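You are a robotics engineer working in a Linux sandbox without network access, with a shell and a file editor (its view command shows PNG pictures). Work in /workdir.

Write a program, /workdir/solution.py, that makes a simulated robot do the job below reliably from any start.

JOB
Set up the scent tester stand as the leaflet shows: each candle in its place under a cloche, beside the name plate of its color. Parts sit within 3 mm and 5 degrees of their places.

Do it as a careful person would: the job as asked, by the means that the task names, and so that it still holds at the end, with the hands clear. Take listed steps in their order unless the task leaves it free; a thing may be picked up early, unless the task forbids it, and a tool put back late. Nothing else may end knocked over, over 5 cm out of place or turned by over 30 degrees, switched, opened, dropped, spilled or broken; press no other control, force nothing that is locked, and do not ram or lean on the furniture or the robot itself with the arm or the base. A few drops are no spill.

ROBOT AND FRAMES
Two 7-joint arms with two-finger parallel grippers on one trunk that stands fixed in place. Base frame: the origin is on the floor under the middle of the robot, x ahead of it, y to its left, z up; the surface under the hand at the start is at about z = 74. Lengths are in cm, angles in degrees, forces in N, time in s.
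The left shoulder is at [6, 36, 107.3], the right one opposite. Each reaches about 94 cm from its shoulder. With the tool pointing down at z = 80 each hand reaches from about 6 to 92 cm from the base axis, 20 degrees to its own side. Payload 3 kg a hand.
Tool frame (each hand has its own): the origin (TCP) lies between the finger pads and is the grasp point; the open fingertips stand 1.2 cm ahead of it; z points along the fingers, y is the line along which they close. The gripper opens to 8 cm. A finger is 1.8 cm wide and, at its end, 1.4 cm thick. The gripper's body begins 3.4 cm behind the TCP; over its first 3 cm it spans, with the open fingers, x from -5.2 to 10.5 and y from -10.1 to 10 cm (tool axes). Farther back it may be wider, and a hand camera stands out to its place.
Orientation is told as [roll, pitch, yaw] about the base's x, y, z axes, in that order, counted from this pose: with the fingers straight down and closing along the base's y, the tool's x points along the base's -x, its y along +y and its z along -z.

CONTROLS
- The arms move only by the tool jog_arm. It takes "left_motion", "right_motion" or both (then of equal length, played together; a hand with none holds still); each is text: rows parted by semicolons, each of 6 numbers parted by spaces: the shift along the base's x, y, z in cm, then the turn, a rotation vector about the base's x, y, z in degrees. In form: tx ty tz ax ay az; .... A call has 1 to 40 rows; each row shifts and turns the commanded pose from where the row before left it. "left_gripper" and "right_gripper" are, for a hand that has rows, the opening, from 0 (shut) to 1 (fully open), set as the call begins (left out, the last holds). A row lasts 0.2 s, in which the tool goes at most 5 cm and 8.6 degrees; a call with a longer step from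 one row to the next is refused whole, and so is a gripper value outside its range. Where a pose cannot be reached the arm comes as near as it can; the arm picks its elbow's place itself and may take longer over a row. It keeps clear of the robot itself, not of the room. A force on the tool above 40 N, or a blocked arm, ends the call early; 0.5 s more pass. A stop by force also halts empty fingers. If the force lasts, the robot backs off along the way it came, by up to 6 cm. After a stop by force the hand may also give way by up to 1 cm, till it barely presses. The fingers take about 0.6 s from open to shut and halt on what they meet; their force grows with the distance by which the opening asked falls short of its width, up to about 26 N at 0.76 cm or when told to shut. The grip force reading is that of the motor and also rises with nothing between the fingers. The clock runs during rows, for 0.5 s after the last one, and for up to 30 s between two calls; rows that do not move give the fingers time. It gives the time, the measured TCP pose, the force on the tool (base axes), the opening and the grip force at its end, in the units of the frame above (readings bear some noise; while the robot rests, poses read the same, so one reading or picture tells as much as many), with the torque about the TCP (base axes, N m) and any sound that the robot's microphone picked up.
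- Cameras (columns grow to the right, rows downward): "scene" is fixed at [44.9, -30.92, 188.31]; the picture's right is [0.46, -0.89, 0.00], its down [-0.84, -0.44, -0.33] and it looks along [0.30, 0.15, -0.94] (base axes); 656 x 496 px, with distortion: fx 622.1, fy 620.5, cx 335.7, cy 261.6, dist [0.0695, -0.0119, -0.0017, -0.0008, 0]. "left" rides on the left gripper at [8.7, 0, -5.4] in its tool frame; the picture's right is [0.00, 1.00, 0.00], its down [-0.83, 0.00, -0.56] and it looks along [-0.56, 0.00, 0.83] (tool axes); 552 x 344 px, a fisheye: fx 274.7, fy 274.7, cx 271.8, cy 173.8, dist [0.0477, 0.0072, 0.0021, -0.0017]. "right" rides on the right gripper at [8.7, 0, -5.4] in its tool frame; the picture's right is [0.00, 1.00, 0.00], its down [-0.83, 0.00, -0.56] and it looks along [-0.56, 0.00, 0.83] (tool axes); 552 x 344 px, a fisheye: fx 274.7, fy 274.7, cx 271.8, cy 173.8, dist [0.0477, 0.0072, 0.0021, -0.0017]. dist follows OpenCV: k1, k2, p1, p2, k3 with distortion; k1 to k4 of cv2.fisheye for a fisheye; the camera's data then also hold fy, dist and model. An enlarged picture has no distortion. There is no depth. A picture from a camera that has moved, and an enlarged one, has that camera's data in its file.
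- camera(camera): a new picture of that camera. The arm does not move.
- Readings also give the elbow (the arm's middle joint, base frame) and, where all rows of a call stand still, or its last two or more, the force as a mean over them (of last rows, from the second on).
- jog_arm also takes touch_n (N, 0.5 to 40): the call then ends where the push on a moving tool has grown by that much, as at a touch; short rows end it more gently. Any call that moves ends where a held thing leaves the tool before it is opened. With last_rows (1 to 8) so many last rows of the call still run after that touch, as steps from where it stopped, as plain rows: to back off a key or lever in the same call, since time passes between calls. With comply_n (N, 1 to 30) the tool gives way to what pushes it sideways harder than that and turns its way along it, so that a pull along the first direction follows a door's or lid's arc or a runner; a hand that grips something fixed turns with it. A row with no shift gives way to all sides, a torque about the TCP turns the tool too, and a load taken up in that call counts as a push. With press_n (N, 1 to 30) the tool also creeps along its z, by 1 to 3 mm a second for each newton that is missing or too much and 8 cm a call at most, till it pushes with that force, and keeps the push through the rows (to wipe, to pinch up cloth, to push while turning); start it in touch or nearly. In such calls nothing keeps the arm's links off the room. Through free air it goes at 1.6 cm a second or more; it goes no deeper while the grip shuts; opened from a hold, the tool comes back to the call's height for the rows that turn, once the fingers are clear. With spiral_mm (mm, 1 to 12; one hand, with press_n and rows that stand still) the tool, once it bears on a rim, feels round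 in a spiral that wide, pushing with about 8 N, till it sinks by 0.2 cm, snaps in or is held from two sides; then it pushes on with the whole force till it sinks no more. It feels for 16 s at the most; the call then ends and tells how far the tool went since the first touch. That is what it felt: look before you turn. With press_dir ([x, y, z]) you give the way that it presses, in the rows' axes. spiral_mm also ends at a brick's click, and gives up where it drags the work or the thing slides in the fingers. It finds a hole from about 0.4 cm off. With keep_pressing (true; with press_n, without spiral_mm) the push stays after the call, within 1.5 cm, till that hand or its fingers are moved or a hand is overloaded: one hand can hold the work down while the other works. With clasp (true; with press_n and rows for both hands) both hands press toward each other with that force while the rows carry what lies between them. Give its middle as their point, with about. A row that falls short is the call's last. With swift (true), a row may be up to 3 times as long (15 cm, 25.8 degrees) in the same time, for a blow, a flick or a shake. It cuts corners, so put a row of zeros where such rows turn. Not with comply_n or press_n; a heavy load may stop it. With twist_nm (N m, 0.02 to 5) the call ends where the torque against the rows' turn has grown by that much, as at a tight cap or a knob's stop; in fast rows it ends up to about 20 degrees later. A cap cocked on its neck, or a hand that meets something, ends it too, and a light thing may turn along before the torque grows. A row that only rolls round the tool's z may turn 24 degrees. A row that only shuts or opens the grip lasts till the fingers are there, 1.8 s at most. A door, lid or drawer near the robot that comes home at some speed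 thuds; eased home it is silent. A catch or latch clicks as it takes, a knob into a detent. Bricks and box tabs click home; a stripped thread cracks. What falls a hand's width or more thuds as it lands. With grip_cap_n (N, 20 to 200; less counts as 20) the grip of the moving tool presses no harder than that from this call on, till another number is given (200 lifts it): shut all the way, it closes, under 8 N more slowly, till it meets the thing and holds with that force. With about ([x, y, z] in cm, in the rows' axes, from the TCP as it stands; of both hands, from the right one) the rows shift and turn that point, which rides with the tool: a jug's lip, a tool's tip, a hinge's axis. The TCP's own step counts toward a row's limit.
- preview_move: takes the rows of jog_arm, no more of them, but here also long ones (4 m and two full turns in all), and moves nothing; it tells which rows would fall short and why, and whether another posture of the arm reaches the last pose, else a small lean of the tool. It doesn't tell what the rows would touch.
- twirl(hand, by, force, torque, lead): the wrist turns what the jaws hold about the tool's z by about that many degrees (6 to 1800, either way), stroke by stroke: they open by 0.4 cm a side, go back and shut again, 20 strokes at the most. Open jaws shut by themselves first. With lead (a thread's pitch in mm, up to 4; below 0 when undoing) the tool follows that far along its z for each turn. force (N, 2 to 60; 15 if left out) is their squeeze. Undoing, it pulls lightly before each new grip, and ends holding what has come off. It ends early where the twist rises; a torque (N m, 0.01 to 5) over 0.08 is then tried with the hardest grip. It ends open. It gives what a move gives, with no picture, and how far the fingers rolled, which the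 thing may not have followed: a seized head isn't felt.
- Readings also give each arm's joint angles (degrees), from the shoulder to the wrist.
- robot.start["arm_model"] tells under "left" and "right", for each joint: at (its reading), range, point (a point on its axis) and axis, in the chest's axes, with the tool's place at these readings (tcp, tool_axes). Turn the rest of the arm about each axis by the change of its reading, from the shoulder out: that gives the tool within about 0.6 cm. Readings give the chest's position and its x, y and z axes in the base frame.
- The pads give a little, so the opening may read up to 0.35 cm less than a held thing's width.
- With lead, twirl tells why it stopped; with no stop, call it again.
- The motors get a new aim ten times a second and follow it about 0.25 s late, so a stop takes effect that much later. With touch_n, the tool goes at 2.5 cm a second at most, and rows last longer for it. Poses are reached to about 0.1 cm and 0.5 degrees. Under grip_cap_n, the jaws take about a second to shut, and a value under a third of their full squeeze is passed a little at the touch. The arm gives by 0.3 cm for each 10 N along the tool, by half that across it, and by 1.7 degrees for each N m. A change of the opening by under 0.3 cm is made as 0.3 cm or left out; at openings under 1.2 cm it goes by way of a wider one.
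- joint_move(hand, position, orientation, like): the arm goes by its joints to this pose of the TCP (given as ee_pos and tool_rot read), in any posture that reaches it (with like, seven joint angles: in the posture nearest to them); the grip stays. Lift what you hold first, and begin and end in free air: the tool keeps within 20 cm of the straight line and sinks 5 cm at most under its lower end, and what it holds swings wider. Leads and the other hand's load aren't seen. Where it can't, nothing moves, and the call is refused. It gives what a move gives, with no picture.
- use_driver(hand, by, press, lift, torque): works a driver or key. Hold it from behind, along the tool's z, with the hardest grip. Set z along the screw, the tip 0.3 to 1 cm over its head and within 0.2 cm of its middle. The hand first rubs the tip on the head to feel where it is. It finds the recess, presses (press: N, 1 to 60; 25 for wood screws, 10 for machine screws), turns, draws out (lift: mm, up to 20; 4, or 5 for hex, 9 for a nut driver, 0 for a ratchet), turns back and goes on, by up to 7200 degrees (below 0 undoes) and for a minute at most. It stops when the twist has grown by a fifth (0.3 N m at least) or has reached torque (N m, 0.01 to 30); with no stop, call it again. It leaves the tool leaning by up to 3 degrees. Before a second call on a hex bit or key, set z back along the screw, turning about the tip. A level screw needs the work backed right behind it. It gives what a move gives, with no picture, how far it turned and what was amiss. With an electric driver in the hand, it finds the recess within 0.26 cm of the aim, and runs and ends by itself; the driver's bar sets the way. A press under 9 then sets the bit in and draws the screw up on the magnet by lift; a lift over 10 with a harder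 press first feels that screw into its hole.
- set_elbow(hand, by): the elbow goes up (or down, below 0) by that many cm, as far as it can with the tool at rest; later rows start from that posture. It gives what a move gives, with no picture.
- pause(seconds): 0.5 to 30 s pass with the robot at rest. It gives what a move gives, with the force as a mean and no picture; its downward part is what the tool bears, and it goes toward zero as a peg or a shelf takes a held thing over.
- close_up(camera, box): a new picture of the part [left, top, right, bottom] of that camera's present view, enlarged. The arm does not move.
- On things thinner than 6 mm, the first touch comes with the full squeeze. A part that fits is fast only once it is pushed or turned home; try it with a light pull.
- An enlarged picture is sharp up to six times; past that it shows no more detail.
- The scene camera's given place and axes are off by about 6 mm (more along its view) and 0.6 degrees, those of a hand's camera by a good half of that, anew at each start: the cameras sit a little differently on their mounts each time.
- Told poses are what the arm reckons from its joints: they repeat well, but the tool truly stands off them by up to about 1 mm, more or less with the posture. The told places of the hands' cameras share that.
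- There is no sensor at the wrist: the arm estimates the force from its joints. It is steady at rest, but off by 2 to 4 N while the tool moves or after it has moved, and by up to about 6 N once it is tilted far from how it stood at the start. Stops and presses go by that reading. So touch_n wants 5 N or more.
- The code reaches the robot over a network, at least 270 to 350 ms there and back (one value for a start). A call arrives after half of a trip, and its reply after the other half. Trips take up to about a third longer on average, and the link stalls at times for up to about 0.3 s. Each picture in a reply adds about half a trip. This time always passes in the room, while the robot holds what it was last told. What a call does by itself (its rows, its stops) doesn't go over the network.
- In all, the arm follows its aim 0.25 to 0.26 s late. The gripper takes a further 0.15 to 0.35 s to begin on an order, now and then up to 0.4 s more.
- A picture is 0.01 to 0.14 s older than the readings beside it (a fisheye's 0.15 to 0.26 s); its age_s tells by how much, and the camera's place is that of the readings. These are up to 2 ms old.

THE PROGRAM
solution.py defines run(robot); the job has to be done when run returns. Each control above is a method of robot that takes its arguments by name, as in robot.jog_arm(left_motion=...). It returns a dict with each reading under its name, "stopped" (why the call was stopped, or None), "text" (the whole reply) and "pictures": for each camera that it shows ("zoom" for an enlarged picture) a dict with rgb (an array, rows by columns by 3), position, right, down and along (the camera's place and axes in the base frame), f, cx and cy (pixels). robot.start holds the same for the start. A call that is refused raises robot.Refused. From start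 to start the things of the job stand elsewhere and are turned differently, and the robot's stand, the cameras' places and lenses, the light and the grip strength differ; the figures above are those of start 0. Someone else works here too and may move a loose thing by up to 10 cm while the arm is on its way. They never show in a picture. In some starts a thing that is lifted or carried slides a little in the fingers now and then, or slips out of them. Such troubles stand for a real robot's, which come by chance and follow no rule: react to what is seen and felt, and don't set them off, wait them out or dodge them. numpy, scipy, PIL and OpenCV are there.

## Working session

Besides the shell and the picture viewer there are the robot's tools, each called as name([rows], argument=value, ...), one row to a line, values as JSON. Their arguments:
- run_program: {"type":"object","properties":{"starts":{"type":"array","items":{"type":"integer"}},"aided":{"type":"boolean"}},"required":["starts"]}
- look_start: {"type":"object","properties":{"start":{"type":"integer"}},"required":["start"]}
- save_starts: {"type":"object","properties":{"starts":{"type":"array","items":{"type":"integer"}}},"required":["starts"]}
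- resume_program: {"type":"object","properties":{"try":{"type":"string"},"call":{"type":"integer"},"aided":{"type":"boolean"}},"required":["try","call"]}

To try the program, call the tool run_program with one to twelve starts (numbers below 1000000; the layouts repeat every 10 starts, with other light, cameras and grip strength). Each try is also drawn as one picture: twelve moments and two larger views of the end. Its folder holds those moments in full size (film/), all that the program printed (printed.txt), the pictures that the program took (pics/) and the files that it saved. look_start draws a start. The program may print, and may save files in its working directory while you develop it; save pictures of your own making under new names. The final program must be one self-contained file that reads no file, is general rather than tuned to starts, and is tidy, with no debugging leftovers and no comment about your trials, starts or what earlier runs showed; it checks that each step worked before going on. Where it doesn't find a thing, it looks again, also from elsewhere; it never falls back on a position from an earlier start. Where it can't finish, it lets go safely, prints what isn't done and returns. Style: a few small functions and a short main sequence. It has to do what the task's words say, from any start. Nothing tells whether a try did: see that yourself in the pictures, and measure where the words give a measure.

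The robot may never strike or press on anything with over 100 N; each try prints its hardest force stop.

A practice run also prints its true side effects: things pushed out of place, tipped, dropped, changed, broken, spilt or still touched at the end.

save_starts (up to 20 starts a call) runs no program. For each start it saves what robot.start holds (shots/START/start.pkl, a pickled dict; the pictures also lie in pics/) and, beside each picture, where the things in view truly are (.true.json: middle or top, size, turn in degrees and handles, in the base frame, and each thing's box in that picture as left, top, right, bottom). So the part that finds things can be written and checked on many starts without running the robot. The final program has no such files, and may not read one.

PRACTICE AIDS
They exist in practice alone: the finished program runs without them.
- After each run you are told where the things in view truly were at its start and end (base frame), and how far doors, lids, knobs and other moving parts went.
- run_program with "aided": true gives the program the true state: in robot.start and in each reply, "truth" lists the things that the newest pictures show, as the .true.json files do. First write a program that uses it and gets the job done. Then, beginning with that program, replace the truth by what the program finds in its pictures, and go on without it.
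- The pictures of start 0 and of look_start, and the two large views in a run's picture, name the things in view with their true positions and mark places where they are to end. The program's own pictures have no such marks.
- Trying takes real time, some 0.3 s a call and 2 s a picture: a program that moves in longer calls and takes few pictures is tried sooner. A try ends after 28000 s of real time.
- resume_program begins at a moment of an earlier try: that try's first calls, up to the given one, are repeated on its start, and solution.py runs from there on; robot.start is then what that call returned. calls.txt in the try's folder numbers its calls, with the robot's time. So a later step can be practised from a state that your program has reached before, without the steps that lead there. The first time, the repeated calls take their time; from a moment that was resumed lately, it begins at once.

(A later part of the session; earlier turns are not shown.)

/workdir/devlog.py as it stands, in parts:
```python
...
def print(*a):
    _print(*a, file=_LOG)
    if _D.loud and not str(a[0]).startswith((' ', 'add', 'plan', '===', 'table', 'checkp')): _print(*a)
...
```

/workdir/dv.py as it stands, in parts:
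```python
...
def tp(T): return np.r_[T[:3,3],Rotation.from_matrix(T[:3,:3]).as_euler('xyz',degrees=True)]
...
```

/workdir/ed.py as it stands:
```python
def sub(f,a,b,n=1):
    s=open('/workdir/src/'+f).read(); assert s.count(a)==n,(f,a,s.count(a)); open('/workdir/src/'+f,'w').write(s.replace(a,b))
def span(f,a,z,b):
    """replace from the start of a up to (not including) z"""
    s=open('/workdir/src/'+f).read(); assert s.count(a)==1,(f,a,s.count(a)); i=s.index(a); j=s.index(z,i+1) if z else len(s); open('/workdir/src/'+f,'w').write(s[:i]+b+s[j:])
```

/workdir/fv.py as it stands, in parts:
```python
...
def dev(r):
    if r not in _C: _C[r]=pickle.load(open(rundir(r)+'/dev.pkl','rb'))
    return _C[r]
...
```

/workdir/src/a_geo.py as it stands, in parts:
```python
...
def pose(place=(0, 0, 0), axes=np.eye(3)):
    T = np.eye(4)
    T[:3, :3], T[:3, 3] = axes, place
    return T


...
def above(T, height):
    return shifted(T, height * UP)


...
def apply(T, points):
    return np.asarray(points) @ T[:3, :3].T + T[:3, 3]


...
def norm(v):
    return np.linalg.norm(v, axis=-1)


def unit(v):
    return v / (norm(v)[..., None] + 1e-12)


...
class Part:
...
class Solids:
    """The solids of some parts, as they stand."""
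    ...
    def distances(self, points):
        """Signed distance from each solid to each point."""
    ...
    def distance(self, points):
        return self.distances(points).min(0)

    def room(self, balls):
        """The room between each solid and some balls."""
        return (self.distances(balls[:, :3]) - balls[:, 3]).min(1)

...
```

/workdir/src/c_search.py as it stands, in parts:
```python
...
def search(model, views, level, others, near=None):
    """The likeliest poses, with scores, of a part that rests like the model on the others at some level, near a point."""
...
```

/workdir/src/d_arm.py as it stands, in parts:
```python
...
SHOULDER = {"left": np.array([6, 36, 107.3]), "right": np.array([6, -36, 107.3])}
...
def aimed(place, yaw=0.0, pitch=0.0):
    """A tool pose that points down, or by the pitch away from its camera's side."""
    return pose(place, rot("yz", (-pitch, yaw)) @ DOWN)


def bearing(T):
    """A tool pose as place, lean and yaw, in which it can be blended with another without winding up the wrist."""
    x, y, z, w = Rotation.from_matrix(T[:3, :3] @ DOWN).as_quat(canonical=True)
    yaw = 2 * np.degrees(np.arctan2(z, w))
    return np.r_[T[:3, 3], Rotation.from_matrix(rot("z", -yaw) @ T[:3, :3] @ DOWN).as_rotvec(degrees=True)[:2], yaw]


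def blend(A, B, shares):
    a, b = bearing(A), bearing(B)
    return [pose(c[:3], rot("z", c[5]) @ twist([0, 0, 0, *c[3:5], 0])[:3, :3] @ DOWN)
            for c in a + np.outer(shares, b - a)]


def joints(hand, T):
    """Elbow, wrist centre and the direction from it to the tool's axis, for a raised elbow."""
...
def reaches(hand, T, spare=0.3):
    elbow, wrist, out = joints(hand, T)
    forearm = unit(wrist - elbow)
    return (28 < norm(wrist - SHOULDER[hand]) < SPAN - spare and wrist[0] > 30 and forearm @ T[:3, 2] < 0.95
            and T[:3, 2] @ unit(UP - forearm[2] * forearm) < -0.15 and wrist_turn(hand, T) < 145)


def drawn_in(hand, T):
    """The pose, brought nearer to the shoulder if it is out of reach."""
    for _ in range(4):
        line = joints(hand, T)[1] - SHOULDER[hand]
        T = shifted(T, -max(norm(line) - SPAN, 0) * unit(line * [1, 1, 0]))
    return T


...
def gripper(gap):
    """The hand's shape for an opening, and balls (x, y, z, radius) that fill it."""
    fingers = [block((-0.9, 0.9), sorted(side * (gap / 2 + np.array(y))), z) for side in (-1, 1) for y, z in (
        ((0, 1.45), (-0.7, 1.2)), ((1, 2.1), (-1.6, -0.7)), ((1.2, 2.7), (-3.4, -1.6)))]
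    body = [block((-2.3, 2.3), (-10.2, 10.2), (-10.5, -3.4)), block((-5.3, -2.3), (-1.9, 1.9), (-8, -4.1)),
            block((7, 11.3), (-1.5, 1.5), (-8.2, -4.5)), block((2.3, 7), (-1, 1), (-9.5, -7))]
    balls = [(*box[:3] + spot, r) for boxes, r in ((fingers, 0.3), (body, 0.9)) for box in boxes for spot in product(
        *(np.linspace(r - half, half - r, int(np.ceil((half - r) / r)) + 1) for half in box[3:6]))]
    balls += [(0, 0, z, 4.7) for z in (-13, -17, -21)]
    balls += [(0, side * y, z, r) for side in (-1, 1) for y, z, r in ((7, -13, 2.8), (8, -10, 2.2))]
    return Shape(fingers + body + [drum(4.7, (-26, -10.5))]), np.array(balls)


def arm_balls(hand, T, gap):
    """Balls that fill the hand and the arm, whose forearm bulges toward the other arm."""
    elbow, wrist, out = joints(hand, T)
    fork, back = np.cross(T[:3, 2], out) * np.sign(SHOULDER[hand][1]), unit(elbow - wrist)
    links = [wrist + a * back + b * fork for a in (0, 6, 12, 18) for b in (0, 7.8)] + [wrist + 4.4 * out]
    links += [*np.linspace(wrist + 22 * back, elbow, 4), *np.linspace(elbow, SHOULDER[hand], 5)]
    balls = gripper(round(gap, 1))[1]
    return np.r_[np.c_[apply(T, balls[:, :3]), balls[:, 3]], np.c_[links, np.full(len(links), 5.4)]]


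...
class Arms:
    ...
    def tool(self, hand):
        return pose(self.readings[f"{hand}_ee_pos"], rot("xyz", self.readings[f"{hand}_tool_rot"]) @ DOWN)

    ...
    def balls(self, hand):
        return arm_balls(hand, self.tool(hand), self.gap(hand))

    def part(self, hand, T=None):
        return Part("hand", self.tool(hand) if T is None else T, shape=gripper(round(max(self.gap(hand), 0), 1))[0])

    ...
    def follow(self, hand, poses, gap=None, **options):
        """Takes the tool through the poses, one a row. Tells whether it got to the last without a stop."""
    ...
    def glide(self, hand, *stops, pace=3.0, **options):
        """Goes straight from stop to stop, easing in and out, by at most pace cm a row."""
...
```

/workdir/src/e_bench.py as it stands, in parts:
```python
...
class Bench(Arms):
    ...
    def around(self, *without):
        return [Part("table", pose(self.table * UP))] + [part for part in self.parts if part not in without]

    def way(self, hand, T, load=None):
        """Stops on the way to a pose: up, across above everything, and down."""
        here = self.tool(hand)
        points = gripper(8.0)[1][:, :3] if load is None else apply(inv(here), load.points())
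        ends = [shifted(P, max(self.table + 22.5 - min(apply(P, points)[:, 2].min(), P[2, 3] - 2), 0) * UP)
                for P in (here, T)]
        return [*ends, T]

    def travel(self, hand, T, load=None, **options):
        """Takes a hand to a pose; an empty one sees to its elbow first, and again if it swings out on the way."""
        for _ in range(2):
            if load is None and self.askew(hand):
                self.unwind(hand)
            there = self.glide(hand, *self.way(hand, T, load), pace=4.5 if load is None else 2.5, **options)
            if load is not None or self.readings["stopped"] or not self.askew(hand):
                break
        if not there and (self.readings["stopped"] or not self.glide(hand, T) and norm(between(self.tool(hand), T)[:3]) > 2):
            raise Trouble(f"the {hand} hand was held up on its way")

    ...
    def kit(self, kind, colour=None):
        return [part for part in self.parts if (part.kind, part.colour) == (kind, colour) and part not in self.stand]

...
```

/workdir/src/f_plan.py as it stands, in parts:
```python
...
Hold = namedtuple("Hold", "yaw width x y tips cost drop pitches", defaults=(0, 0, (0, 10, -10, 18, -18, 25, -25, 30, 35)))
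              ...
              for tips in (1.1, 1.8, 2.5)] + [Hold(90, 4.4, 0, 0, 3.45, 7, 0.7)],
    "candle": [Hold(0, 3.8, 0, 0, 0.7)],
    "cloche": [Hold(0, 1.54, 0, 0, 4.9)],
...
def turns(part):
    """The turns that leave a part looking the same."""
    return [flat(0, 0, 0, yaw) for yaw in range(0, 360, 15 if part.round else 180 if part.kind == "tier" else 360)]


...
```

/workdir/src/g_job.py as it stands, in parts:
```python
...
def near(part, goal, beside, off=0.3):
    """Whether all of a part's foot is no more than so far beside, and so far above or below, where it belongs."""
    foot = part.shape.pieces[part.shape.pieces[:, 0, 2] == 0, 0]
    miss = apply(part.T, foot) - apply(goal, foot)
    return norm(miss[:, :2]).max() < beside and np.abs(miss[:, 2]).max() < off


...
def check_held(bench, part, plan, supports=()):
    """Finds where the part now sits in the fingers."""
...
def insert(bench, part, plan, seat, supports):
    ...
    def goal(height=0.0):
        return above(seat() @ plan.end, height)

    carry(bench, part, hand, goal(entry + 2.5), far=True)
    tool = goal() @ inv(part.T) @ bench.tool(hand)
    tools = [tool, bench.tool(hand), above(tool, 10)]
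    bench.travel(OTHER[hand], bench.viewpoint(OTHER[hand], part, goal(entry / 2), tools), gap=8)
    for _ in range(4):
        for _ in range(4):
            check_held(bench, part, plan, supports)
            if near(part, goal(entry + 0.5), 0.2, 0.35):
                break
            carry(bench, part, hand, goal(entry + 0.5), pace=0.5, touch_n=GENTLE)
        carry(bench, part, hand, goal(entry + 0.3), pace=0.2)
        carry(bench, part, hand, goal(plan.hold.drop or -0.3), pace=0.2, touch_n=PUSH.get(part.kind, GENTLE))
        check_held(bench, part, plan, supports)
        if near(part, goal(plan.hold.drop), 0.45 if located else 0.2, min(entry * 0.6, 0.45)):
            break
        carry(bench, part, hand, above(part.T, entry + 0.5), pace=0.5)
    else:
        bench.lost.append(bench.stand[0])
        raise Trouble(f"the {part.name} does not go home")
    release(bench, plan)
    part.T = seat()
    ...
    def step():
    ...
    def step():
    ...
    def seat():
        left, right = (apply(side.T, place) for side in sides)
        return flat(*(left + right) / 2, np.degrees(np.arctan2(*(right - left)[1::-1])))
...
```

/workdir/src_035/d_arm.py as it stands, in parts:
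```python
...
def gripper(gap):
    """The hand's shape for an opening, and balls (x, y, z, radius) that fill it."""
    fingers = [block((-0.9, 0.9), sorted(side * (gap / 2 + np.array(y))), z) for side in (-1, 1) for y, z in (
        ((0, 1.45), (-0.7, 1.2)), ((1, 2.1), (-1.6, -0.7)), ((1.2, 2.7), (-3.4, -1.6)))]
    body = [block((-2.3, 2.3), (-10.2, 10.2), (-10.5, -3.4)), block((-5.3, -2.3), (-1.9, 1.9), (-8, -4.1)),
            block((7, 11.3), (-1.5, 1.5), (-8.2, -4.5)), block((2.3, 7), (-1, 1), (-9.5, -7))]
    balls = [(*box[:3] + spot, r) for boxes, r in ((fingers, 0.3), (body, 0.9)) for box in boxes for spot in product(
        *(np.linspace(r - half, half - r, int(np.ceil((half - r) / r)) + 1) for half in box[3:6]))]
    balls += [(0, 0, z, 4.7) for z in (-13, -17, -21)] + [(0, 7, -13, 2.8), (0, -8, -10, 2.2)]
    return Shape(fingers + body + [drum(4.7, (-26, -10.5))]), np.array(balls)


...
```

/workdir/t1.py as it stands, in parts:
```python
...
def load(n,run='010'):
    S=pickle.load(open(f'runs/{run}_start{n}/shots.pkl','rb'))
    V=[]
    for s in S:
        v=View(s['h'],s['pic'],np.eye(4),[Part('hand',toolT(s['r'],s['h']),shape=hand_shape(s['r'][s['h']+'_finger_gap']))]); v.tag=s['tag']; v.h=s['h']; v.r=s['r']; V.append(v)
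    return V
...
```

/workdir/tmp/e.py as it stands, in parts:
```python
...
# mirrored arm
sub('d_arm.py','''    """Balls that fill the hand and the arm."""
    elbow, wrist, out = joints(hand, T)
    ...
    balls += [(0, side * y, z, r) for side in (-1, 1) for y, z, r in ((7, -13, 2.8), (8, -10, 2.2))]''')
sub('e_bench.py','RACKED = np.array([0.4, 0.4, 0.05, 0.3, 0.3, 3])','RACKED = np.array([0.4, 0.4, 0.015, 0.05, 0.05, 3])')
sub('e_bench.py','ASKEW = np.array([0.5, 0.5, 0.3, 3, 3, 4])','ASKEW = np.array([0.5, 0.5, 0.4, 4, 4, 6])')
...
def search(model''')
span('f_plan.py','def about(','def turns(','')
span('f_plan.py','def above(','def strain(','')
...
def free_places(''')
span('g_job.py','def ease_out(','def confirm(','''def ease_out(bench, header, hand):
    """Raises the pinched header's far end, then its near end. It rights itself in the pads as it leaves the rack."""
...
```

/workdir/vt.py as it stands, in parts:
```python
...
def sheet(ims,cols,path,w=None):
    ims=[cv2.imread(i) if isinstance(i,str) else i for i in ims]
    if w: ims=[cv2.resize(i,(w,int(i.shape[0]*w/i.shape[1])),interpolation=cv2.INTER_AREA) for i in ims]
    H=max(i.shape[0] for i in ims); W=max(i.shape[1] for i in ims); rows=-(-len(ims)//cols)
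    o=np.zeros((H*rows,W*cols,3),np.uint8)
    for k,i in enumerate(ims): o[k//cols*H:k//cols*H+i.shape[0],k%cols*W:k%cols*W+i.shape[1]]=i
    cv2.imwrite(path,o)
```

```bash
cd /workdir && cat > st.py <<'E'
"""library: state(run,k) -> bench with the parts of checkpoint k; why(b,part,T)"""
from fv import *
def state(r,k=-1):
    s=dev(r)['ck'][k]; b=Bench(type('R',(),{'start':pickle.load(open('/workdir/shots/0/start.pkl','rb'))}))
    b.parts=[Part(kd,T.copy(),c) for kd,c,T in s['parts']]; b.stand=[b.parts[j] for j in s['stand']]; b.table=s['table']; return b
def why(b,part,T,hands=HANDS,holds=None,pitches=(0,10,-10,18,-18,25,-25,30,35),without=()):
    others=b.around(part,*without)+[Part(part.kind,T)]; S=Solids(others); own=[p for p in others for _ in p.shape.solids]
    for hand,hold,pitch in product(hands,holds or HOLDS[part.kind],pitches):
        height = hold.tips + 1.2 * np.cos(np.radians(pitch)) + 0.9 * abs(np.sin(np.radians(pitch)))
        grip, gap = aimed((hold.x, hold.y, height), hold.yaw, pitch), max(hold.width + 0.8, 2); res=[]
        for turn in turns(part):
            P0=T@turn@grip
            if not reaches(hand,P0,.1): continue
            w=[]
            for i,P in enumerate([above(P0,d) for d in (0,1.5,4,8,12)]):
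                B=arm_balls(hand,drawn_in(hand,P),gap); D=S.distances(B[:,:3])-B[:,3]; k,j=np.unravel_index(D.argmin(),D.shape)
                w.append((round(float(D.min()),2),own[k].name,i,apply(inv(P),B[j,:3]).round(1).tolist(),round(float(bearing(P0)[5]))))
            res.append(min(w))
        if res: print(hand,hold.yaw,hold.tips,pitch,sorted(res)[::-1][:2])
E
python - <<'E'
from st import *
b=state('036_start234')
for q in b.stand: print(q.name,tp(q.T).round(2))
lower=b.stand[3]; c=b.kit('candle','green')[0]
why(b,c,lower.T@pose(DISH))
E
grep -h "plan green candle" runs/036_start23[0569]/log.txt | cut -c1-200
```

```text
base [ 66.63 -14.01  73.88  -0.01   0.06 -90.01]
side [ 68.86  -1.97  74.44   0.11   0.25 -90.1 ]
side [ 68.8  -26.02  74.41   0.19   0.36 -89.93]
tier [ 63.71 -14.12  78.4    0.25   0.13 -90.04]
tier [ 70.44 -14.06  83.22   0.17   0.03 -90.07]
header [ 75.42 -14.04  89.4    1.06  -0.02 -90.14]
green plate [ 63.91 -16.9   78.83  -0.57   0.03 -90.1 ]
purple plate [ 63.66 -11.4   78.83   0.19   0.1  -90.22]
pink plate [ 70.47 -16.95  83.63   0.28  -0.25 -89.98]
yellow plate [ 70.43 -11.3   83.63  -0.64   0.2  -90.06]
left 0 0.7 10 [(-0.03, 'tier', 0, [-0.0, 9.3, -4.3], -30), (-0.42, 'green plate', 0, [-0.2, 3.5, 0.0], 0)]
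left 0 0.7 -10 [(-0.73, 'tier', 0, [-0.6, -4.7, -3.1], 90)]
left 0 0.7 18 [(-0.02, 'tier', 0, [0.0, 9.3, -4.3], -30), (-0.15, 'green plate', 0, [-0.6, 3.4, 0.9], 15)]
left 0 0.7 -18 [(-0.15, 'green plate', 0, [0.6, -3.4, 0.9], -165), (-0.83, 'tier', 0, [-0.6, -4.3, -3.1], 75)]
left 0 0.7 25 [(0.03, 'green plate', 0, [0.6, 3.8, -1.9], -30), (-0.23, 'green plate', 0, [-0.6, 3.4, 0.9], 15)]
left 0 0.7 -25 [(-0.23, 'green plate', 0, [0.6, -3.4, 0.9], -165), (-0.84, 'tier', 0, [-1.4, -4.2, -4.3], 90)]
left 0 0.7 30 [(-0.09, 'green plate', 0, [0.6, 3.8, -2.5], -30), (-0.27, 'green plate', 0, [-0.6, 3.4, 0.9], 15)]
left 0 0.7 35 [(-0.24, 'green plate', 0, [0.6, 3.8, -2.5], -30), (-0.3, 'green plate', 0, [-0.6, 3.5, 0.9], 15)]
right 0 0.7 0 [(-0.12, 'tier', 0, [-1.4, -5.9, -4.3], 30), (-0.12, 'side', 0, [0.6, -3.4, 0.9], 15)]
right 0 0.7 10 [(0.01, 'side', 0, [0.6, -3.4, 0.9], 30), (-0.03, 'tier', 0, [-0.0, 9.3, -4.3], -30)]
right 0 0.7 -10 [(-0.03, 'tier', 0, [0.0, -9.3, -4.3], 150), (-0.24, 'tier', 0, [-1.4, -5.9, -4.3], 15)]
right 0 0.7 18 [(0.03, 'side', 0, [-0.6, -4.7, -1.9], 45), (-0.02, 'tier', 0, [0.0, 9.3, -4.3], -30)]
right 0 0.7 -18 [(-0.02, 'tier', 0, [0.0, -9.3, -4.3], 150), (-0.52, 'tier', 0, [-1.4, 5.9, -4.3], -120)]
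right 0 0.7 25 [(0.03, 'green plate', 0, [0.6, 3.8, -1.9], -30), (-0.32, 'tier', 0, [1.4, -5.9, -4.3], 60)]
right 0 0.7 -25 [(0.03, 'green plate', 0, [-0.6, -3.8, -1.9], 150), (-0.32, 'tier', 0, [-1.4, 5.9, -4.3], -120)]
right 0 0.7 30 [(-0.09, 'green plate', 0, [0.6, 3.8, -2.5], -30), (-0.41, 'tier', 0, [-0.0, -5.9, -4.3], 60)]
right 0 0.7 35 [(-0.6, 'tier', 0, [-0.0, -5.9, -4.3], 60), (-1.0, 'tier', 0, [1.4, -5.9, -4.3], 75)]
plan green candle ->[ 63.98 -22.37  79.03] right cost 3.54 (0.0, 3.8, 0.0, 0.0, 0.7, 0.0, 0.0) tool0 [ 61.21  12.03  75.93   0.01 -10.03  44.83] tool1 [ 63.98 -22.38  81.07   0.11 -10.03  28.64] 0.5s
plan green candle ->[ 63.98 -22.37  79.03] right cost 3.55 (0.0, 3.8, 0.0, 0.0, 0.7, 0.0, 0.0) tool0 [ 68.17  12.81  75.93  -0.01 -10.    44.77] tool1 [ 63.98 -22.38  81.07   0.11 -10.03  28.64] 0.5s
plan green candle ->[ 64.   -17.33  79.18] right cost 3.22 (0.0, 3.8, 0.0, 0.0, 0.7, 0.0, 0.0) tool0 [ 61.53  17.23  75.99  -0.   -10.01  45.01] tool1 [ 63.99 -17.33  81.22  -0.2  -10.33  30.53] 0.8s
plan green candle ->[ 63.94 -17.46  79.07] right cost 3.44 (0.0, 3.8, 0.0, 0.0, 0.7, 0.0, 0.0) tool0 [ 61.28  19.1   76.05  -0.01 -18.02  45.01] tool1 [ 63.94 -17.46  81.19   0.12 -18.2   29.74] 0.7s
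plan green candle ->[ 63.76 -22.8   79.12] right cost 3.57 (0.0, 3.8, 0.0, 0.0, 0.7, 0.0, 0.0) tool0 [60.54 13.06 75.99 -0.01 -9.99 45.1 ] tool1 [ 63.75 -22.81  81.15   0.12 -10.28  30.34] 0.4s
```

```bash
cd /workdir && python - <<'E'
import glob,re
for d in sorted(glob.glob('runs/03[12356]_*')):
    L=[re.sub(' +',' ',l).strip() for l in open(d+'/log.txt')]; step=''
    for i,l in enumerate(L):
        if l.startswith('==='): step=' '.join(l.split()[2:6])
        if 'left the tool' in l or ('Trying' in l and 'not in the fingers' in l):
            if '035' in d and any('INJ' in x or 'DROP' in x for x in L[max(0,i-6):i+1]): continue
            prev=[x for x in L[:i] if 'measure' in x or 'jog' in x][-1]
            f=[x for x in L[i:i+40] if 'FOUND' in x][:1]
            print(d[5:],step,'|',l[:150],'\n     prev',prev[:100],'\n     ',f and f[0][:130])
E
```

```text
031_start100 8 install green plate | #201 STOP stopped in row 9 (left hand): the held thing left the tool; the commanded pose is now the [84.36, 5.45, 83.43] [1.3, 0.7, -2.5] 
     prev #200 jog l [84.33, 5.47, 78.32] F [1.2, 0.7, -2.1] gap 4.35 18.9 
      []
031_start100 8 install green plate | Trying again: the green plate is not in the fingers. 
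     prev #200 jog l [84.33, 5.47, 78.32] F [1.2, 0.7, -2.1] gap 4.35 18.9 
      []
032_start201 17 install cloche call | #451 STOP stopped in row 11 (right hand): the held thing left the tool; the commanded pose is now th [64.27, -1.47, 91.73] [0.1, -0.8, -0.2] 
     prev #450 jog r [64.25, -1.43, 85.7] F [0.5, -0.8, 1.8] gap 1.45 21.6 
      #461 FOUND cloche [ 64.27 -1.82 79.58 0.68 0.25 -89.42] [0.37, 0.69] dT=[ 0.13 0.07 -0.07] dyaw=0.0 tilt=0
032_start201 17 install cloche call | Trying again: the cloche is not in the fingers. 
     prev #450 jog r [64.25, -1.43, 85.7] F [0.5, -0.8, 1.8] gap 1.45 21.6 
      #461 FOUND cloche [ 64.27 -1.82 79.58 0.68 0.25 -89.42] [0.37, 0.69] dT=[ 0.13 0.07 -0.07] dyaw=0.0 tilt=0
032_start201 17 install cloche call | #499 STOP stopped in row 5 (right hand): the held thing left the tool; the commanded pose is now the [63.99, -1.6, 87.87] [1.1, -0.6, 1.6] 
     prev #498 jog r [64.04, -1.61, 85.72] F [0.7, 0.2, 1.6] gap 1.45 20.8 
      #509 FOUND cloche [ 63.98 -1.66 79.26 0.69 0.24 -89.79] [0.48, 0.64] dT=[ 0.14 0.03 -0.39] dyaw=0.0 tilt=0
032_start201 17 install cloche call | Trying again: the cloche is not in the fingers. 
     prev #498 jog r [64.04, -1.61, 85.72] F [0.7, 0.2, 1.6] gap 1.45 20.8 
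      #509 FOUND cloche [ 63.98 -1.66 79.26 0.69 0.24 -89.79] [0.48, 0.64] dT=[ 0.14 0.03 -0.39] dyaw=0.0 tilt=0
032_start207 10 install pink plate | #259 STOP stopped in row 6 (left hand): the held thing left the tool; the commanded pose is now the [70.85, -21.82, 88.75] [-0.1, -0.2, 1.8] 
     prev #259 jog l [70.85, -21.82, 88.75] F [-0.1, -0.2, 1.8] gap 3.2 0.1 
      #269 FOUND pink plate [ 70.39 -22.05 84.62 2.48 2.34 -90.4 ] [0.64, 0.12]
032_start207 10 install pink plate | Trying again: the pink plate is not in the fingers. 
     prev #259 jog l [70.85, -21.82, 88.75] F [-0.1, -0.2, 1.8] gap 3.2 0.1 
      #269 FOUND pink plate [ 70.39 -22.05 84.62 2.48 2.34 -90.4 ] [0.64, 0.12]
033_start211 11 install yellow plate | #285 STOP stopped in row 30 (left hand): the held thing left the tool; the commanded pose is now the [70.67, -7.11, 99.66] [-0.3, 0.9, -0.1] 
     prev #284 f117 measure yellow plate at [ 79.34 17.16 80.56 0.14 0.07 -89.69] moved [-0. -0.01 0.1 -0.23 0 
      #322 FOUND yellow plate [ 69.87 -6.67 94.96 -0.06 -0.34 -90.13] [0.38, 0.26, 0.23, 0.35, 0.18] dT=[ 1.77 -8.16 12.26] dyaw=1.9 til
033_start213 14 install pink candle | #336 STOP stopped in row 10 (right hand): the held thing left the tool; the commanded pose is now th [60.56, 2.27, 81.44] [1.2, 1.5, 2.1] 
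     prev #335 jog r [60.59, 2.24, 76.2] F [-0.2, 2.1, 1.7] gap 3.68 19.1 
      #345 FOUND pink candle [ 60.33 2.53 74.28 1.48 0.58 -89.94] [0.47, 0.65, 0.65] dT=[0.1 0.01 0.28] dyaw=0.0 tilt=0
033_start213 14 install pink candle | Trying again: the pink candle is not in the fingers. 
     prev #335 jog r [60.59, 2.24, 76.2] F [-0.2, 2.1, 1.7] gap 3.68 19.1 
      #345 FOUND pink candle [ 60.33 2.53 74.28 1.48 0.58 -89.94] [0.47, 0.65, 0.65] dT=[0.1 0.01 0.28] dyaw=0.0 tilt=0
033_start213 16 install cloche call | #398 STOP stopped in row 7 (right hand): the held thing left the tool; the commanded pose is now the [66.34, -34.25, 83.08] [0.1, 1.6, 1.6] 
     prev #397 jog r [66.37, -34.29, 80.14] F [0.9, 1.6, 1.9] gap 1.45 16.6 
      #407 FOUND cloche [ 64.83 -32.19 73.88 -0.01 0.01 -89.25] [0.22, 0.25, 0.39, 0.57, 0.23, 0.26, 0.15, 0.34, 0.46, 0.54] dT=[ 0.13 0
033_start213 16 install cloche call | Trying again: the cloche is not in the fingers. 
     prev #397 jog r [66.37, -34.29, 80.14] F [0.9, 1.6, 1.9] gap 1.45 16.6 
      #407 FOUND cloche [ 64.83 -32.19 73.88 -0.01 0.01 -89.25] [0.22, 0.25, 0.39, 0.57, 0.23, 0.26, 0.15, 0.34, 0.46, 0.54] dT=[ 0.13 0
033_start213 19 install cloche call | #514 STOP stopped in row 9 (right hand): the held thing left the tool; the commanded pose is now the [61.57, -44.95, 85.32] [0.9, 2.4, 2.1] 
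     prev #513 jog r [61.56, -45.01, 80.11] F [0.4, 2.8, 1.7] gap 1.43 18.8 
      []
033_start213 19 install cloche call | Trying again: the cloche is not in the fingers. 
     prev #513 jog r [61.56, -45.01, 80.11] F [0.4, 2.8, 1.7] gap 1.43 18.8 
      []
033_start216 2 put_aside header call | Trying again: the header is not in the fingers. 
     prev #78 jog r [90.81, -21.39, 77.87] F [-5.8, 0.6, 1.3] gap 1.43 5.6 
      #89 FOUND header [ 91.02 -9.06 74.44 0.16 -0.09 -90.04] [0.21, 0.86] dT=[ 0.11 0.04 -0.16] dyaw=-0.0 tilt=0
035_start220 2 put_aside header call | #52 STOP stopped in row 14 (right hand): the held thing left the tool; the commanded pose is now th [89.01, -26.36, 81.91] [-0.3, -1.8, -0.7] 
     prev #51 jog r [90.51, -25.98, 77.69] F [-10.3, -1.5, 1.5] gap 1.01 18.5 
      #91 FOUND header [ 89.55 -13.43 74.39 -0.06 0.1 -90.03] [0.46, 0.3, 0.53, 0.33, 0.4, 0.39] dT=[2.75 0.36 2.39] dyaw=-0.0 tilt=90
035_start220 2 put_aside header call | Trying again: the header is not in the fingers. 
     prev #51 jog r [90.51, -25.98, 77.69] F [-10.3, -1.5, 1.5] gap 1.01 18.5 
      #91 FOUND header [ 89.55 -13.43 74.39 -0.06 0.1 -90.03] [0.46, 0.3, 0.53, 0.33, 0.4, 0.39] dT=[2.75 0.36 2.39] dyaw=-0.0 tilt=90
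035_start221 2 put_aside header call | Trying again: the header is not in the fingers. 
     prev #64 jog r [90.59, -21.15, 77.83] F [-9.7, -1.7, 4.6] gap 1.15 20.6 
      #77 FOUND header [ 91.02 -9.13 74.4 -1.02 -0.18 -90.23] [0.71, 0.24, 0.72, 0.26] dT=[ 0.16 -0.02 -0.2 ] dyaw=-0.2 tilt=0
035_start221 2 put_aside header call | #83 STOP stopped in row 14 (right hand): the held thing left the tool; the commanded pose is now th [89.12, -21.64, 82.03] [0.4, -0.5, -0.1] 
     prev #82 jog r [90.6, -21.19, 77.87] F [-11.3, -2.0, 5.3] gap 1.17 18.1 
      #125 FOUND header [ 89.64 -9.05 74.36 -0.11 -0.05 -90.13] [0.5, 0.24, 0.48, 0.24, 0.4, 0.36] dT=[3.34 0.96 2.36] dyaw=-0.1 tilt=90
035_start221 2 put_aside header call | Trying again: the header is not in the fingers. 
     prev #82 jog r [90.6, -21.19, 77.87] F [-11.3, -2.0, 5.3] gap 1.17 18.1 
      #125 FOUND header [ 89.64 -9.05 74.36 -0.11 -0.05 -90.13] [0.5, 0.24, 0.48, 0.24, 0.4, 0.36] dT=[3.34 0.96 2.36] dyaw=-0.1 tilt=90
035_start222 2 put_aside header call | #113 STOP stopped in row 5 (right hand): the held thing left the tool; the commanded pose is now the [89.93, -21.3, 92.8] [-1.2, 0.2, -1.6] 
     prev #112 f77 measure header at [ 91.79 -8.99 84.48 23.85 2.96 -92.44] moved [ 0.49 -0.22 -1.45 -6.43 0.3 
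      #150 FOUND header [ 89.5 -9.06 74.41 -0.19 -0.12 -90.21] [0.51, 0.22, 0.52, 0.32, 0.29, 0.26] dT=[5.9 0.04 2.41] dyaw=-0.2 tilt=90
035_start224 9 install purple plate | #285 STOP stopped in row 24 (left hand): the held thing left the tool; the commanded pose is now the [70.18, 4.55, 100.96] [-0.8, -1.2, -2.1] 
     prev #284 f133 measure purple plate at [76.98 22.41 79.96 0.71 0.05 -0.01] moved [ 0.01 -0. 0.04 0.41 -0. 
      #321 FOUND purple plate [ 73.75 8.49 73.97 -87.64 0.49 -90.1 ] [0.01, 0.52, 0.01, 0.55, 0.33, 0.4, 0.4, 0.43, 0.42, 0.67, 0.23, 0.
035_start225 2 put_aside header call | #52 STOP stopped in row 14 (right hand): the held thing left the tool; the commanded pose is now th [88.9, -21.55, 81.88] [-1.6, -1.4, -1.4] 
     prev #51 jog r [90.51, -21.14, 77.73] F [-0.8, -0.2, 1.6] gap 1.18 17.2 
      #91 FOUND header [ 89.51 -9.73 74.4 -1.12 -0.07 -90.28] [0.5, 0.25, 0.51, 0.29, 0.26] dT=[5.05 0.68 2.4 ] dyaw=-4.3 tilt=90
035_start225 2 put_aside header call | Trying again: the header is not in the fingers. 
     prev #51 jog r [90.51, -21.14, 77.73] F [-0.8, -0.2, 1.6] gap 1.18 17.2 
      #91 FOUND header [ 89.51 -9.73 74.4 -1.12 -0.07 -90.28] [0.5, 0.25, 0.51, 0.29, 0.26] dT=[5.05 0.68 2.4 ] dyaw=-4.3 tilt=90
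035_start226 2 put_aside header call | Trying again: the header is not in the fingers. 
     prev #78 jog r [90.57, -21.19, 77.8] F [-16.0, -1.9, 3.3] gap 1.12 21.1 
      #91 FOUND header [ 90.87 -9.02 74.41 -1.63 -0.23 -90.19] [0.85, 0.26, 0.85, 0.28] dT=[ 0.03 0.09 -0.19] dyaw=-0.2 tilt=0
035_start227 17 install cloche call | #666 STOP stopped in row 7 (right hand): the held thing left the tool; the commanded pose is now the [59.04, -72.74, 80.13] [1.4, 1.3, -3.1] 
     prev #665 jog r [59.0, -72.78, 76.59] F [1.6, -0.4, -1.0] gap 4.7 19.5 
      #700 FOUND cloche [ 58.83 -69.82 77.72 -117.76 0.07 -177.99] [0.53, 0.27, 0.54, 0.25, 0.39, 0.21, 0.53, 0.18, 0.34, 0.3, 0.33, 0.2
035_start227 17 install cloche call | Trying again: the cloche is not in the fingers. 
     prev #665 jog r [59.0, -72.78, 76.59] F [1.6, -0.4, -1.0] gap 4.7 19.5 
      #700 FOUND cloche [ 58.83 -69.82 77.72 -117.76 0.07 -177.99] [0.53, 0.27, 0.54, 0.25, 0.39, 0.21, 0.53, 0.18, 0.34, 0.3, 0.33, 0.2
035_start227 17 install cloche call | #706 STOP stopped in row 11 (right hand): the held thing left the tool; the commanded pose is now th [58.96, -72.25, 82.72] [1.6, 0.8, -3.8] 
     prev #705 jog r [59.02, -72.26, 76.7] F [2.4, 1.5, -1.8] gap 4.68 19.3 
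      #715 FOUND cloche [ 61.48 -81.84 77.7 -119.52 0.7 8.84] [0.12, 0.14, 0.14, 0.14, 0.42, 0.26, 0.61, 0.32, 0.39, 0.28, 0.4, 0.3] dT=
035_start227 17 install cloche call | Trying again: the cloche is not in the fingers. 
     prev #705 jog r [59.02, -72.26, 76.7] F [2.4, 1.5, -1.8] gap 4.68 19.3 
      #715 FOUND cloche [ 61.48 -81.84 77.7 -119.52 0.7 8.84] [0.12, 0.14, 0.14, 0.14, 0.42, 0.26, 0.61, 0.32, 0.39, 0.28, 0.4, 0.3] dT=
035_start228 2 put_aside header call | #82 STOP stopped in row 5 (right hand): the held thing left the tool; the commanded pose is now the [90.08, -31.16, 92.3] [1.9, 0.9, -1.1] 
     prev #81 f56 measure header at [ 90.03 -17. 86.86 19.54 19.2 -85.63] moved [-0.79 0.77 1.94 10.03 -0.58 3 
      #92 FOUND header [ 91.16 -18.52 74.4 -0.92 1.06 -90.84] [0.74, 0.35, 0.82, 0.36] dT=[ 0.3 -0.06 -0.8 ] dyaw=-0.8 tilt=3
035_start228 2 put_aside header call | #98 STOP stopped in row 14 (right hand): the held thing left the tool; the commanded pose is now th [89.21, -31.25, 81.61] [1.7, -0.1, -1.4] 
     prev #97 jog r [90.73, -30.81, 77.65] F [-11.0, -0.9, 4.3] gap 1.12 15.8 
      #109 FOUND header [ 91.2 -18.55 74.36 -0.72 1.34 -91.6 ] [0.58, 0.33, 0.61, 0.34] dT=[ 0.33 -7.51 -1.04] dyaw=-1.6 tilt=4
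035_start228 2 put_aside header call | Trying again: the header is not in the fingers. 
     prev #97 jog r [90.73, -30.81, 77.65] F [-11.0, -0.9, 4.3] gap 1.12 15.8 
      #109 FOUND header [ 91.2 -18.55 74.36 -0.72 1.34 -91.6 ] [0.58, 0.33, 0.61, 0.34] dT=[ 0.33 -7.51 -1.04] dyaw=-1.6 tilt=4
036_start230 10 install pink plate | #336 STOP stopped in row 7 (left hand): the held thing left the tool; the commanded pose is now the [84.54, 12.09, 93.73] [0.7, 0.2, 0.4] 
     prev #335 f146 measure pink plate at [ 84.58 11.98 80.65 0.15 0.25 -89.98] moved [ 0.03 -0.02 0.13 -0.13  
      #372 FOUND pink plate [ 85.97 10.44 75.69 30.83 -12.27 -87.41] [0.38, 0.3, 0.4, 0.43, 0.38, 0.38, 0.31, 0.52, 0.47, 0.47, 0.35, 0.
036_start230 10 install pink plate | #409 STOP stopped in row 15 (left hand): the held thing left the tool; the commanded pose is now the [77.05, 26.1, 98.14] [1.6, 0.1, 0.5] 
     prev #408 f201 measure pink plate at [ 77.16 25.6 79.93 -89.64 -0.23 178.23] moved [ 0. -0.07 0. 0.05 0.0 
      #418 FOUND pink plate [ 76.88 28.3 74.11 -90.56 0.05 178.13] [0.37, 0.72, 0.37, 0.72]
036_start231 11 install yellow plate | #308 STOP stopped in row 35 (left hand): the held thing left the tool; the commanded pose is now the [70.61, -7.0, 91.62] [1.1, -0.2, -1.0] 
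     prev #307 f127 measure yellow plate at [ 79.35 17.13 80.65 0.19 0.12 -89.92] moved [ 0.01 -0.01 0.1 0.02  
      #320 FOUND yellow plate [ 70.67 -7.07 84.56 -88.65 1.51 -89.12] [0.24, 0.36, 0.33, 0.48, 0.46, 0.58, 0.44, 0.72, 0.27, 0.46, 0.24,
036_start231 11 install yellow plate | #328 STOP stopped in row 8 (left hand): the held thing left the tool; the commanded pose is now the [73.52, -7.07, 89.48] [1.1, -1.7, 0.0] 
     prev #327 jog l [73.57, -7.15, 86.08] F [1.9, -1.8, 3.9] gap 4.32 19.3 
      #338 FOUND yellow plate [ 71.47 -7.26 84.58 -89.79 0.44 -80.68] [0.71, 0.03, 0.71, 0.0] dT=[ 0.04 0.07 -0.01] dyaw=0.3 tilt=90
036_start231 11 install yellow plate | Trying again: the yellow plate is not in the fingers. 
     prev #327 jog l [73.57, -7.15, 86.08] F [1.9, -1.8, 3.9] gap 4.32 19.3 
      #338 FOUND yellow plate [ 71.47 -7.26 84.58 -89.79 0.44 -80.68] [0.71, 0.03, 0.71, 0.0] dT=[ 0.04 0.07 -0.01] dyaw=0.3 tilt=90
036_start233 3 put_aside cup call | #72 STOP stopped in row 6 (right hand): the held thing left the tool; the commanded pose is now the [92.3, -35.15, 91.44] [0.2, -0.4, 0.2] 
     prev #71 f54 measure cup at [ 92.54 -35.06 80.08 0.68 -0.21 -29.98] moved [ 0.23 0.05 0.18 0.6 -0.48 0.18 
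      #110 FOUND cup [ 95.19 -31.2 73.89 0.03 0.01 -90.24] [0.19, 0.02, 0.19, 0.03, 0.3, 0.32, 0.37, 0.17, 0.51, 0.58, 0.52]
036_start238 2 put_aside header call | #79 STOP stopped in row 10 (right hand): the held thing left the tool; the commanded pose is now th [90.74, -31.52, 79.07] [0.7, 0.9, -1.2] 
     prev #79 jog r [90.74, -31.52, 79.07] F [0.7, 0.9, -1.2] gap 0.59 30.8 
      []
```

```bash
cd /workdir && python - <<'E'
import cv2,glob,numpy as np,vt
fs=sorted(glob.glob('runs/036_start230/film/*.png'))
ims=[cv2.imread(f) for f in fs]; print(ims[0].shape,[f.split('/')[-1] for f in fs])
a=[cv2.imread(f'shots/{n}/pics/'+[f for f in sorted(__import__("os").listdir(f"shots/{n}/pics")) if f.endswith("scene.png")][0]) for n in range(10)]
a=[cv2.resize(np.clip(x*1.3,0,255).astype(np.uint8),(492,372)) for x in a]
vt.sheet(a,4,'tmp/a.png')
E
```

```text
(400, 640, 3) ['00_0s.png', '01_45s.png', '02_136s.png', '03_203s.png', '04_293s.png', '05_469s.png', '06_648s.png', '07_1015s.png', '08_1204s.png', '09_1412s.png', '10_1745s.png', '11_1964s.png']
```

View /workdir/tmp/a.png

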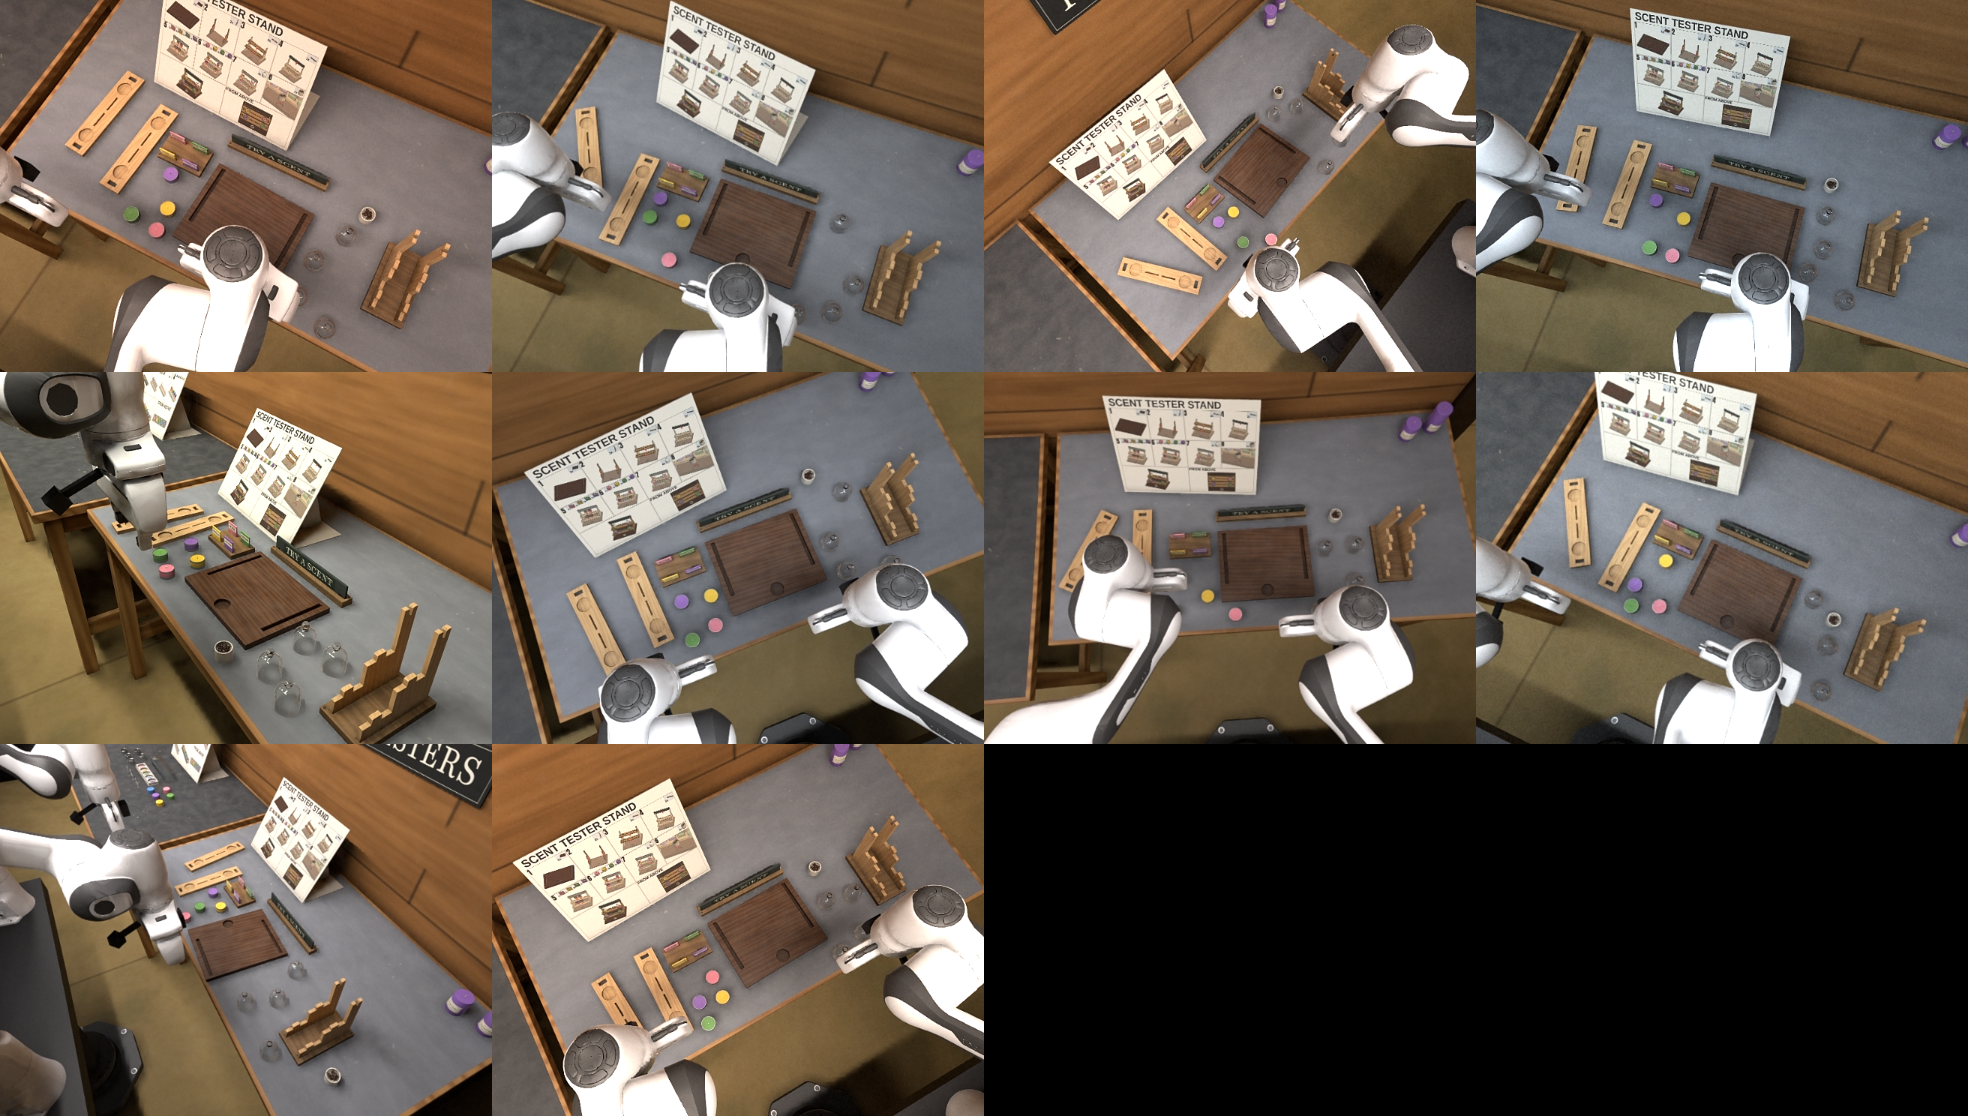

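```bash
cd /workdir && python - <<'E'
import glob,re,numpy as np,collections
R=collections.defaultdict(list)
for d in sorted(glob.glob('runs/036_*')):
    L=[re.sub(' +',' ',l).replace('[ ','[').strip() for l in open(d+'/log.txt')]; step=''
    for i,l in enumerate(L):
        if l.startswith('==='): step=l.split()[4:6]; step=step[1] if step[1]!='call' else step[0]
        if l.startswith('err') and 'measure' in L[i-1] and 'STOP' in L[i-2]:
            v=np.array(re.search(r'\[(.*?)\]',l)[1].split(),float); R[step].append((v[2],l.split()[1][0],np.hypot(*v[:2])))
for k,v in R.items(): print(k,' '.join(f'{a:.2f}{"" if b=="T" else "F"}' for a,b,c in sorted(v)))
E
```

```text
side 0.05 0.74F
plate 0.01 0.02 0.05 0.06 0.08 0.40F 0.45F 0.46F 0.47F 0.49F 0.50F 0.51F 0.51F 0.52F 0.52F 0.53F 0.53F 0.53F 0.54F 0.54F 0.55F 0.56F 0.56F 0.56F 0.57F 0.57F 0.57F 0.57F 0.57F 0.57F 0.58F 0.58F 0.58F 0.59F 0.59F 0.59F 0.59F 0.60F 0.60F 0.60F 0.60F 0.62F 0.62F 0.63F 0.63F 0.63F 0.63F 0.63F 0.64F 0.64F 0.64F 0.65F 0.65F 0.65F 0.68F 0.68F 0.68F 0.69F 0.69F 0.71F 0.72F 0.72F 0.72F 0.73F 0.73F 0.73F 0.74F 0.74F 0.74F 0.76F 0.76F
candle 0.07 0.08 0.08 0.09 0.09 0.10 0.11 0.11 0.12 0.12 0.14 0.18
cloche -0.24
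cup 0.02 0.03 0.03 0.03 0.05 0.77F
```

```bash
cd /workdir && cp -r src src_036 && python - <<'E'
from ed import *
sub('d_arm.py','''    """The hand's shape for an opening, and balls (x, y, z, radius) that fill it."""''','''    """The left hand's shape for an opening, and balls (x, y, z, radius) that fill it."""''')
sub('d_arm.py','''    balls += [(0, 0, z, 4.7) for z in (-13, -17, -21)]
    balls += [(0, side * y, z, r) for side in (-1, 1) for y, z, r in ((7, -13, 2.8), (8, -10, 2.2))]
''','''    balls += [(0, 0, z, 4.7) for z in (-13, -17, -21)] + [(0, 7, -13, 2.8), (0, -8, -10, 2.2)]
''')
span('d_arm.py','''    """Balls that fill the hand and the arm, whose''','''    links = [wrist''','''    """Balls that fill a hand and its arm; the right one mirrors the left."""
    (elbow, wrist, out), side = joints(hand, T), np.sign(SHOULDER[hand][1])
    fork, back = side * np.cross(T[:3, 2], out), unit(elbow - wrist)
''')
sub('d_arm.py',"apply(T, balls[:, :3]), balls[:, 3]]","apply(T, balls[:, :3] * [1, side, 1]), balls[:, 3]]")
span('e_bench.py','    def way(self','    def travel(','''    def way(self, hand, T):
        """Stops on an empty hand's way to a pose: up, across above everything, and down."""
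        ends, points = (self.tool(hand), T), gripper(8.0)[1][:, :3]
        return [*(above(P, max(self.table + 22.5 - min(apply(P, points)[:, 2].min(), P[2, 3] - 2), 0)) for P in ends), T]

    def low_way(self, hand, T, load):
        """Stops on the way to a pose that keep a load as low as what stands between allows."""
        here, solids = self.tool(hand), Solids(self.around(load))
        points = apply(inv(here), load.points())
        shares = np.linspace(0, 1, int(norm(bearing(T) - bearing(here)) / 2.5) + 2)

        def clear(P):
            P = drawn_in(hand, P)
            return min(solids.room(arm_balls(hand, P, self.gap(hand))).min(), solids.distance(apply(P, points)).min()) > 2

        starts, ends = ([above(P, lift) for lift in range(0, 23, 2) if lift == 22 or clear(above(P, lift))] for P in (here, T))
        for start, end in sorted(product(starts, ends), key=lambda pair: 1.5 * pair[0][2, 3] + pair[1][2, 3]):
            if all(map(clear, blend(start, end, shares))):
                break
        return [start, end, T]

''')
sub('e_bench.py','''            there = self.glide(hand, *self.way(hand, T, load), pace=4.5 if load is None else 2.5, **options)
''','''            stops, pace = (self.way(hand, T), 4.5) if load is None else (self.low_way(hand, T, load), 2.5)
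            there = self.glide(hand, *stops, pace=pace, **options)
''')
sub('f_plan.py','"candle": [Hold(0, 3.8, 0, 0, 0.7)],','"candle": [Hold(0, 3.8, 0, 0, 0.7), Hold(0, 3.8, 0, 0, 1.2, 1.5)],')
sub('g_job.py','''        check_held(bench, part, plan, supports)
        if near(part, goal(plan.hold.drop), 0.45 if located else 0.2, min(entry * 0.6, 0.45)):
            break
''','''        check_held(bench, part, plan, supports)
        if located and not home() and near(part, goal(), 0.45, entry + 0.15):  # it bears on its seat's rim
            bench.follow(hand, [bench.tool(hand)] * 2, press_n=10, spiral_mm=3.5, press_dir=[0, 0, -1])
            check_held(bench, part, plan, supports)
        if home():
            break
''')
sub('g_job.py','''        return above(seat() @ plan.end, height)

''','''        return above(seat() @ plan.end, height)

    def home():
        return near(part, goal(plan.hold.drop), 0.45 if located else 0.2, min(0.3 + entry / 10, 0.45))

''')
E
cat > /tmp/t.py <<'E'
from st import *
b=state('036_start234')
lower=b.stand[3]; c=b.kit('candle','green')[0]
why(b,c,lower.T@pose(DISH),pitches=(0,10,-10,18))
E
PYTHONPATH=. python /tmp/t.py
```

```text
Traceback (most recent call last):
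  File "/tmp/t.py", line 1, in <module>
    from st import *
  File "/workdir/st.py", line 2, in <module>
    from fv import *
  File "/workdir/fv.py", line 2, in <module>
    from dv import *
  File "/workdir/dv.py", line 3, in <module>
    import numpy as np, cv2
ModuleNotFoundError: No module named 'cv2'
```

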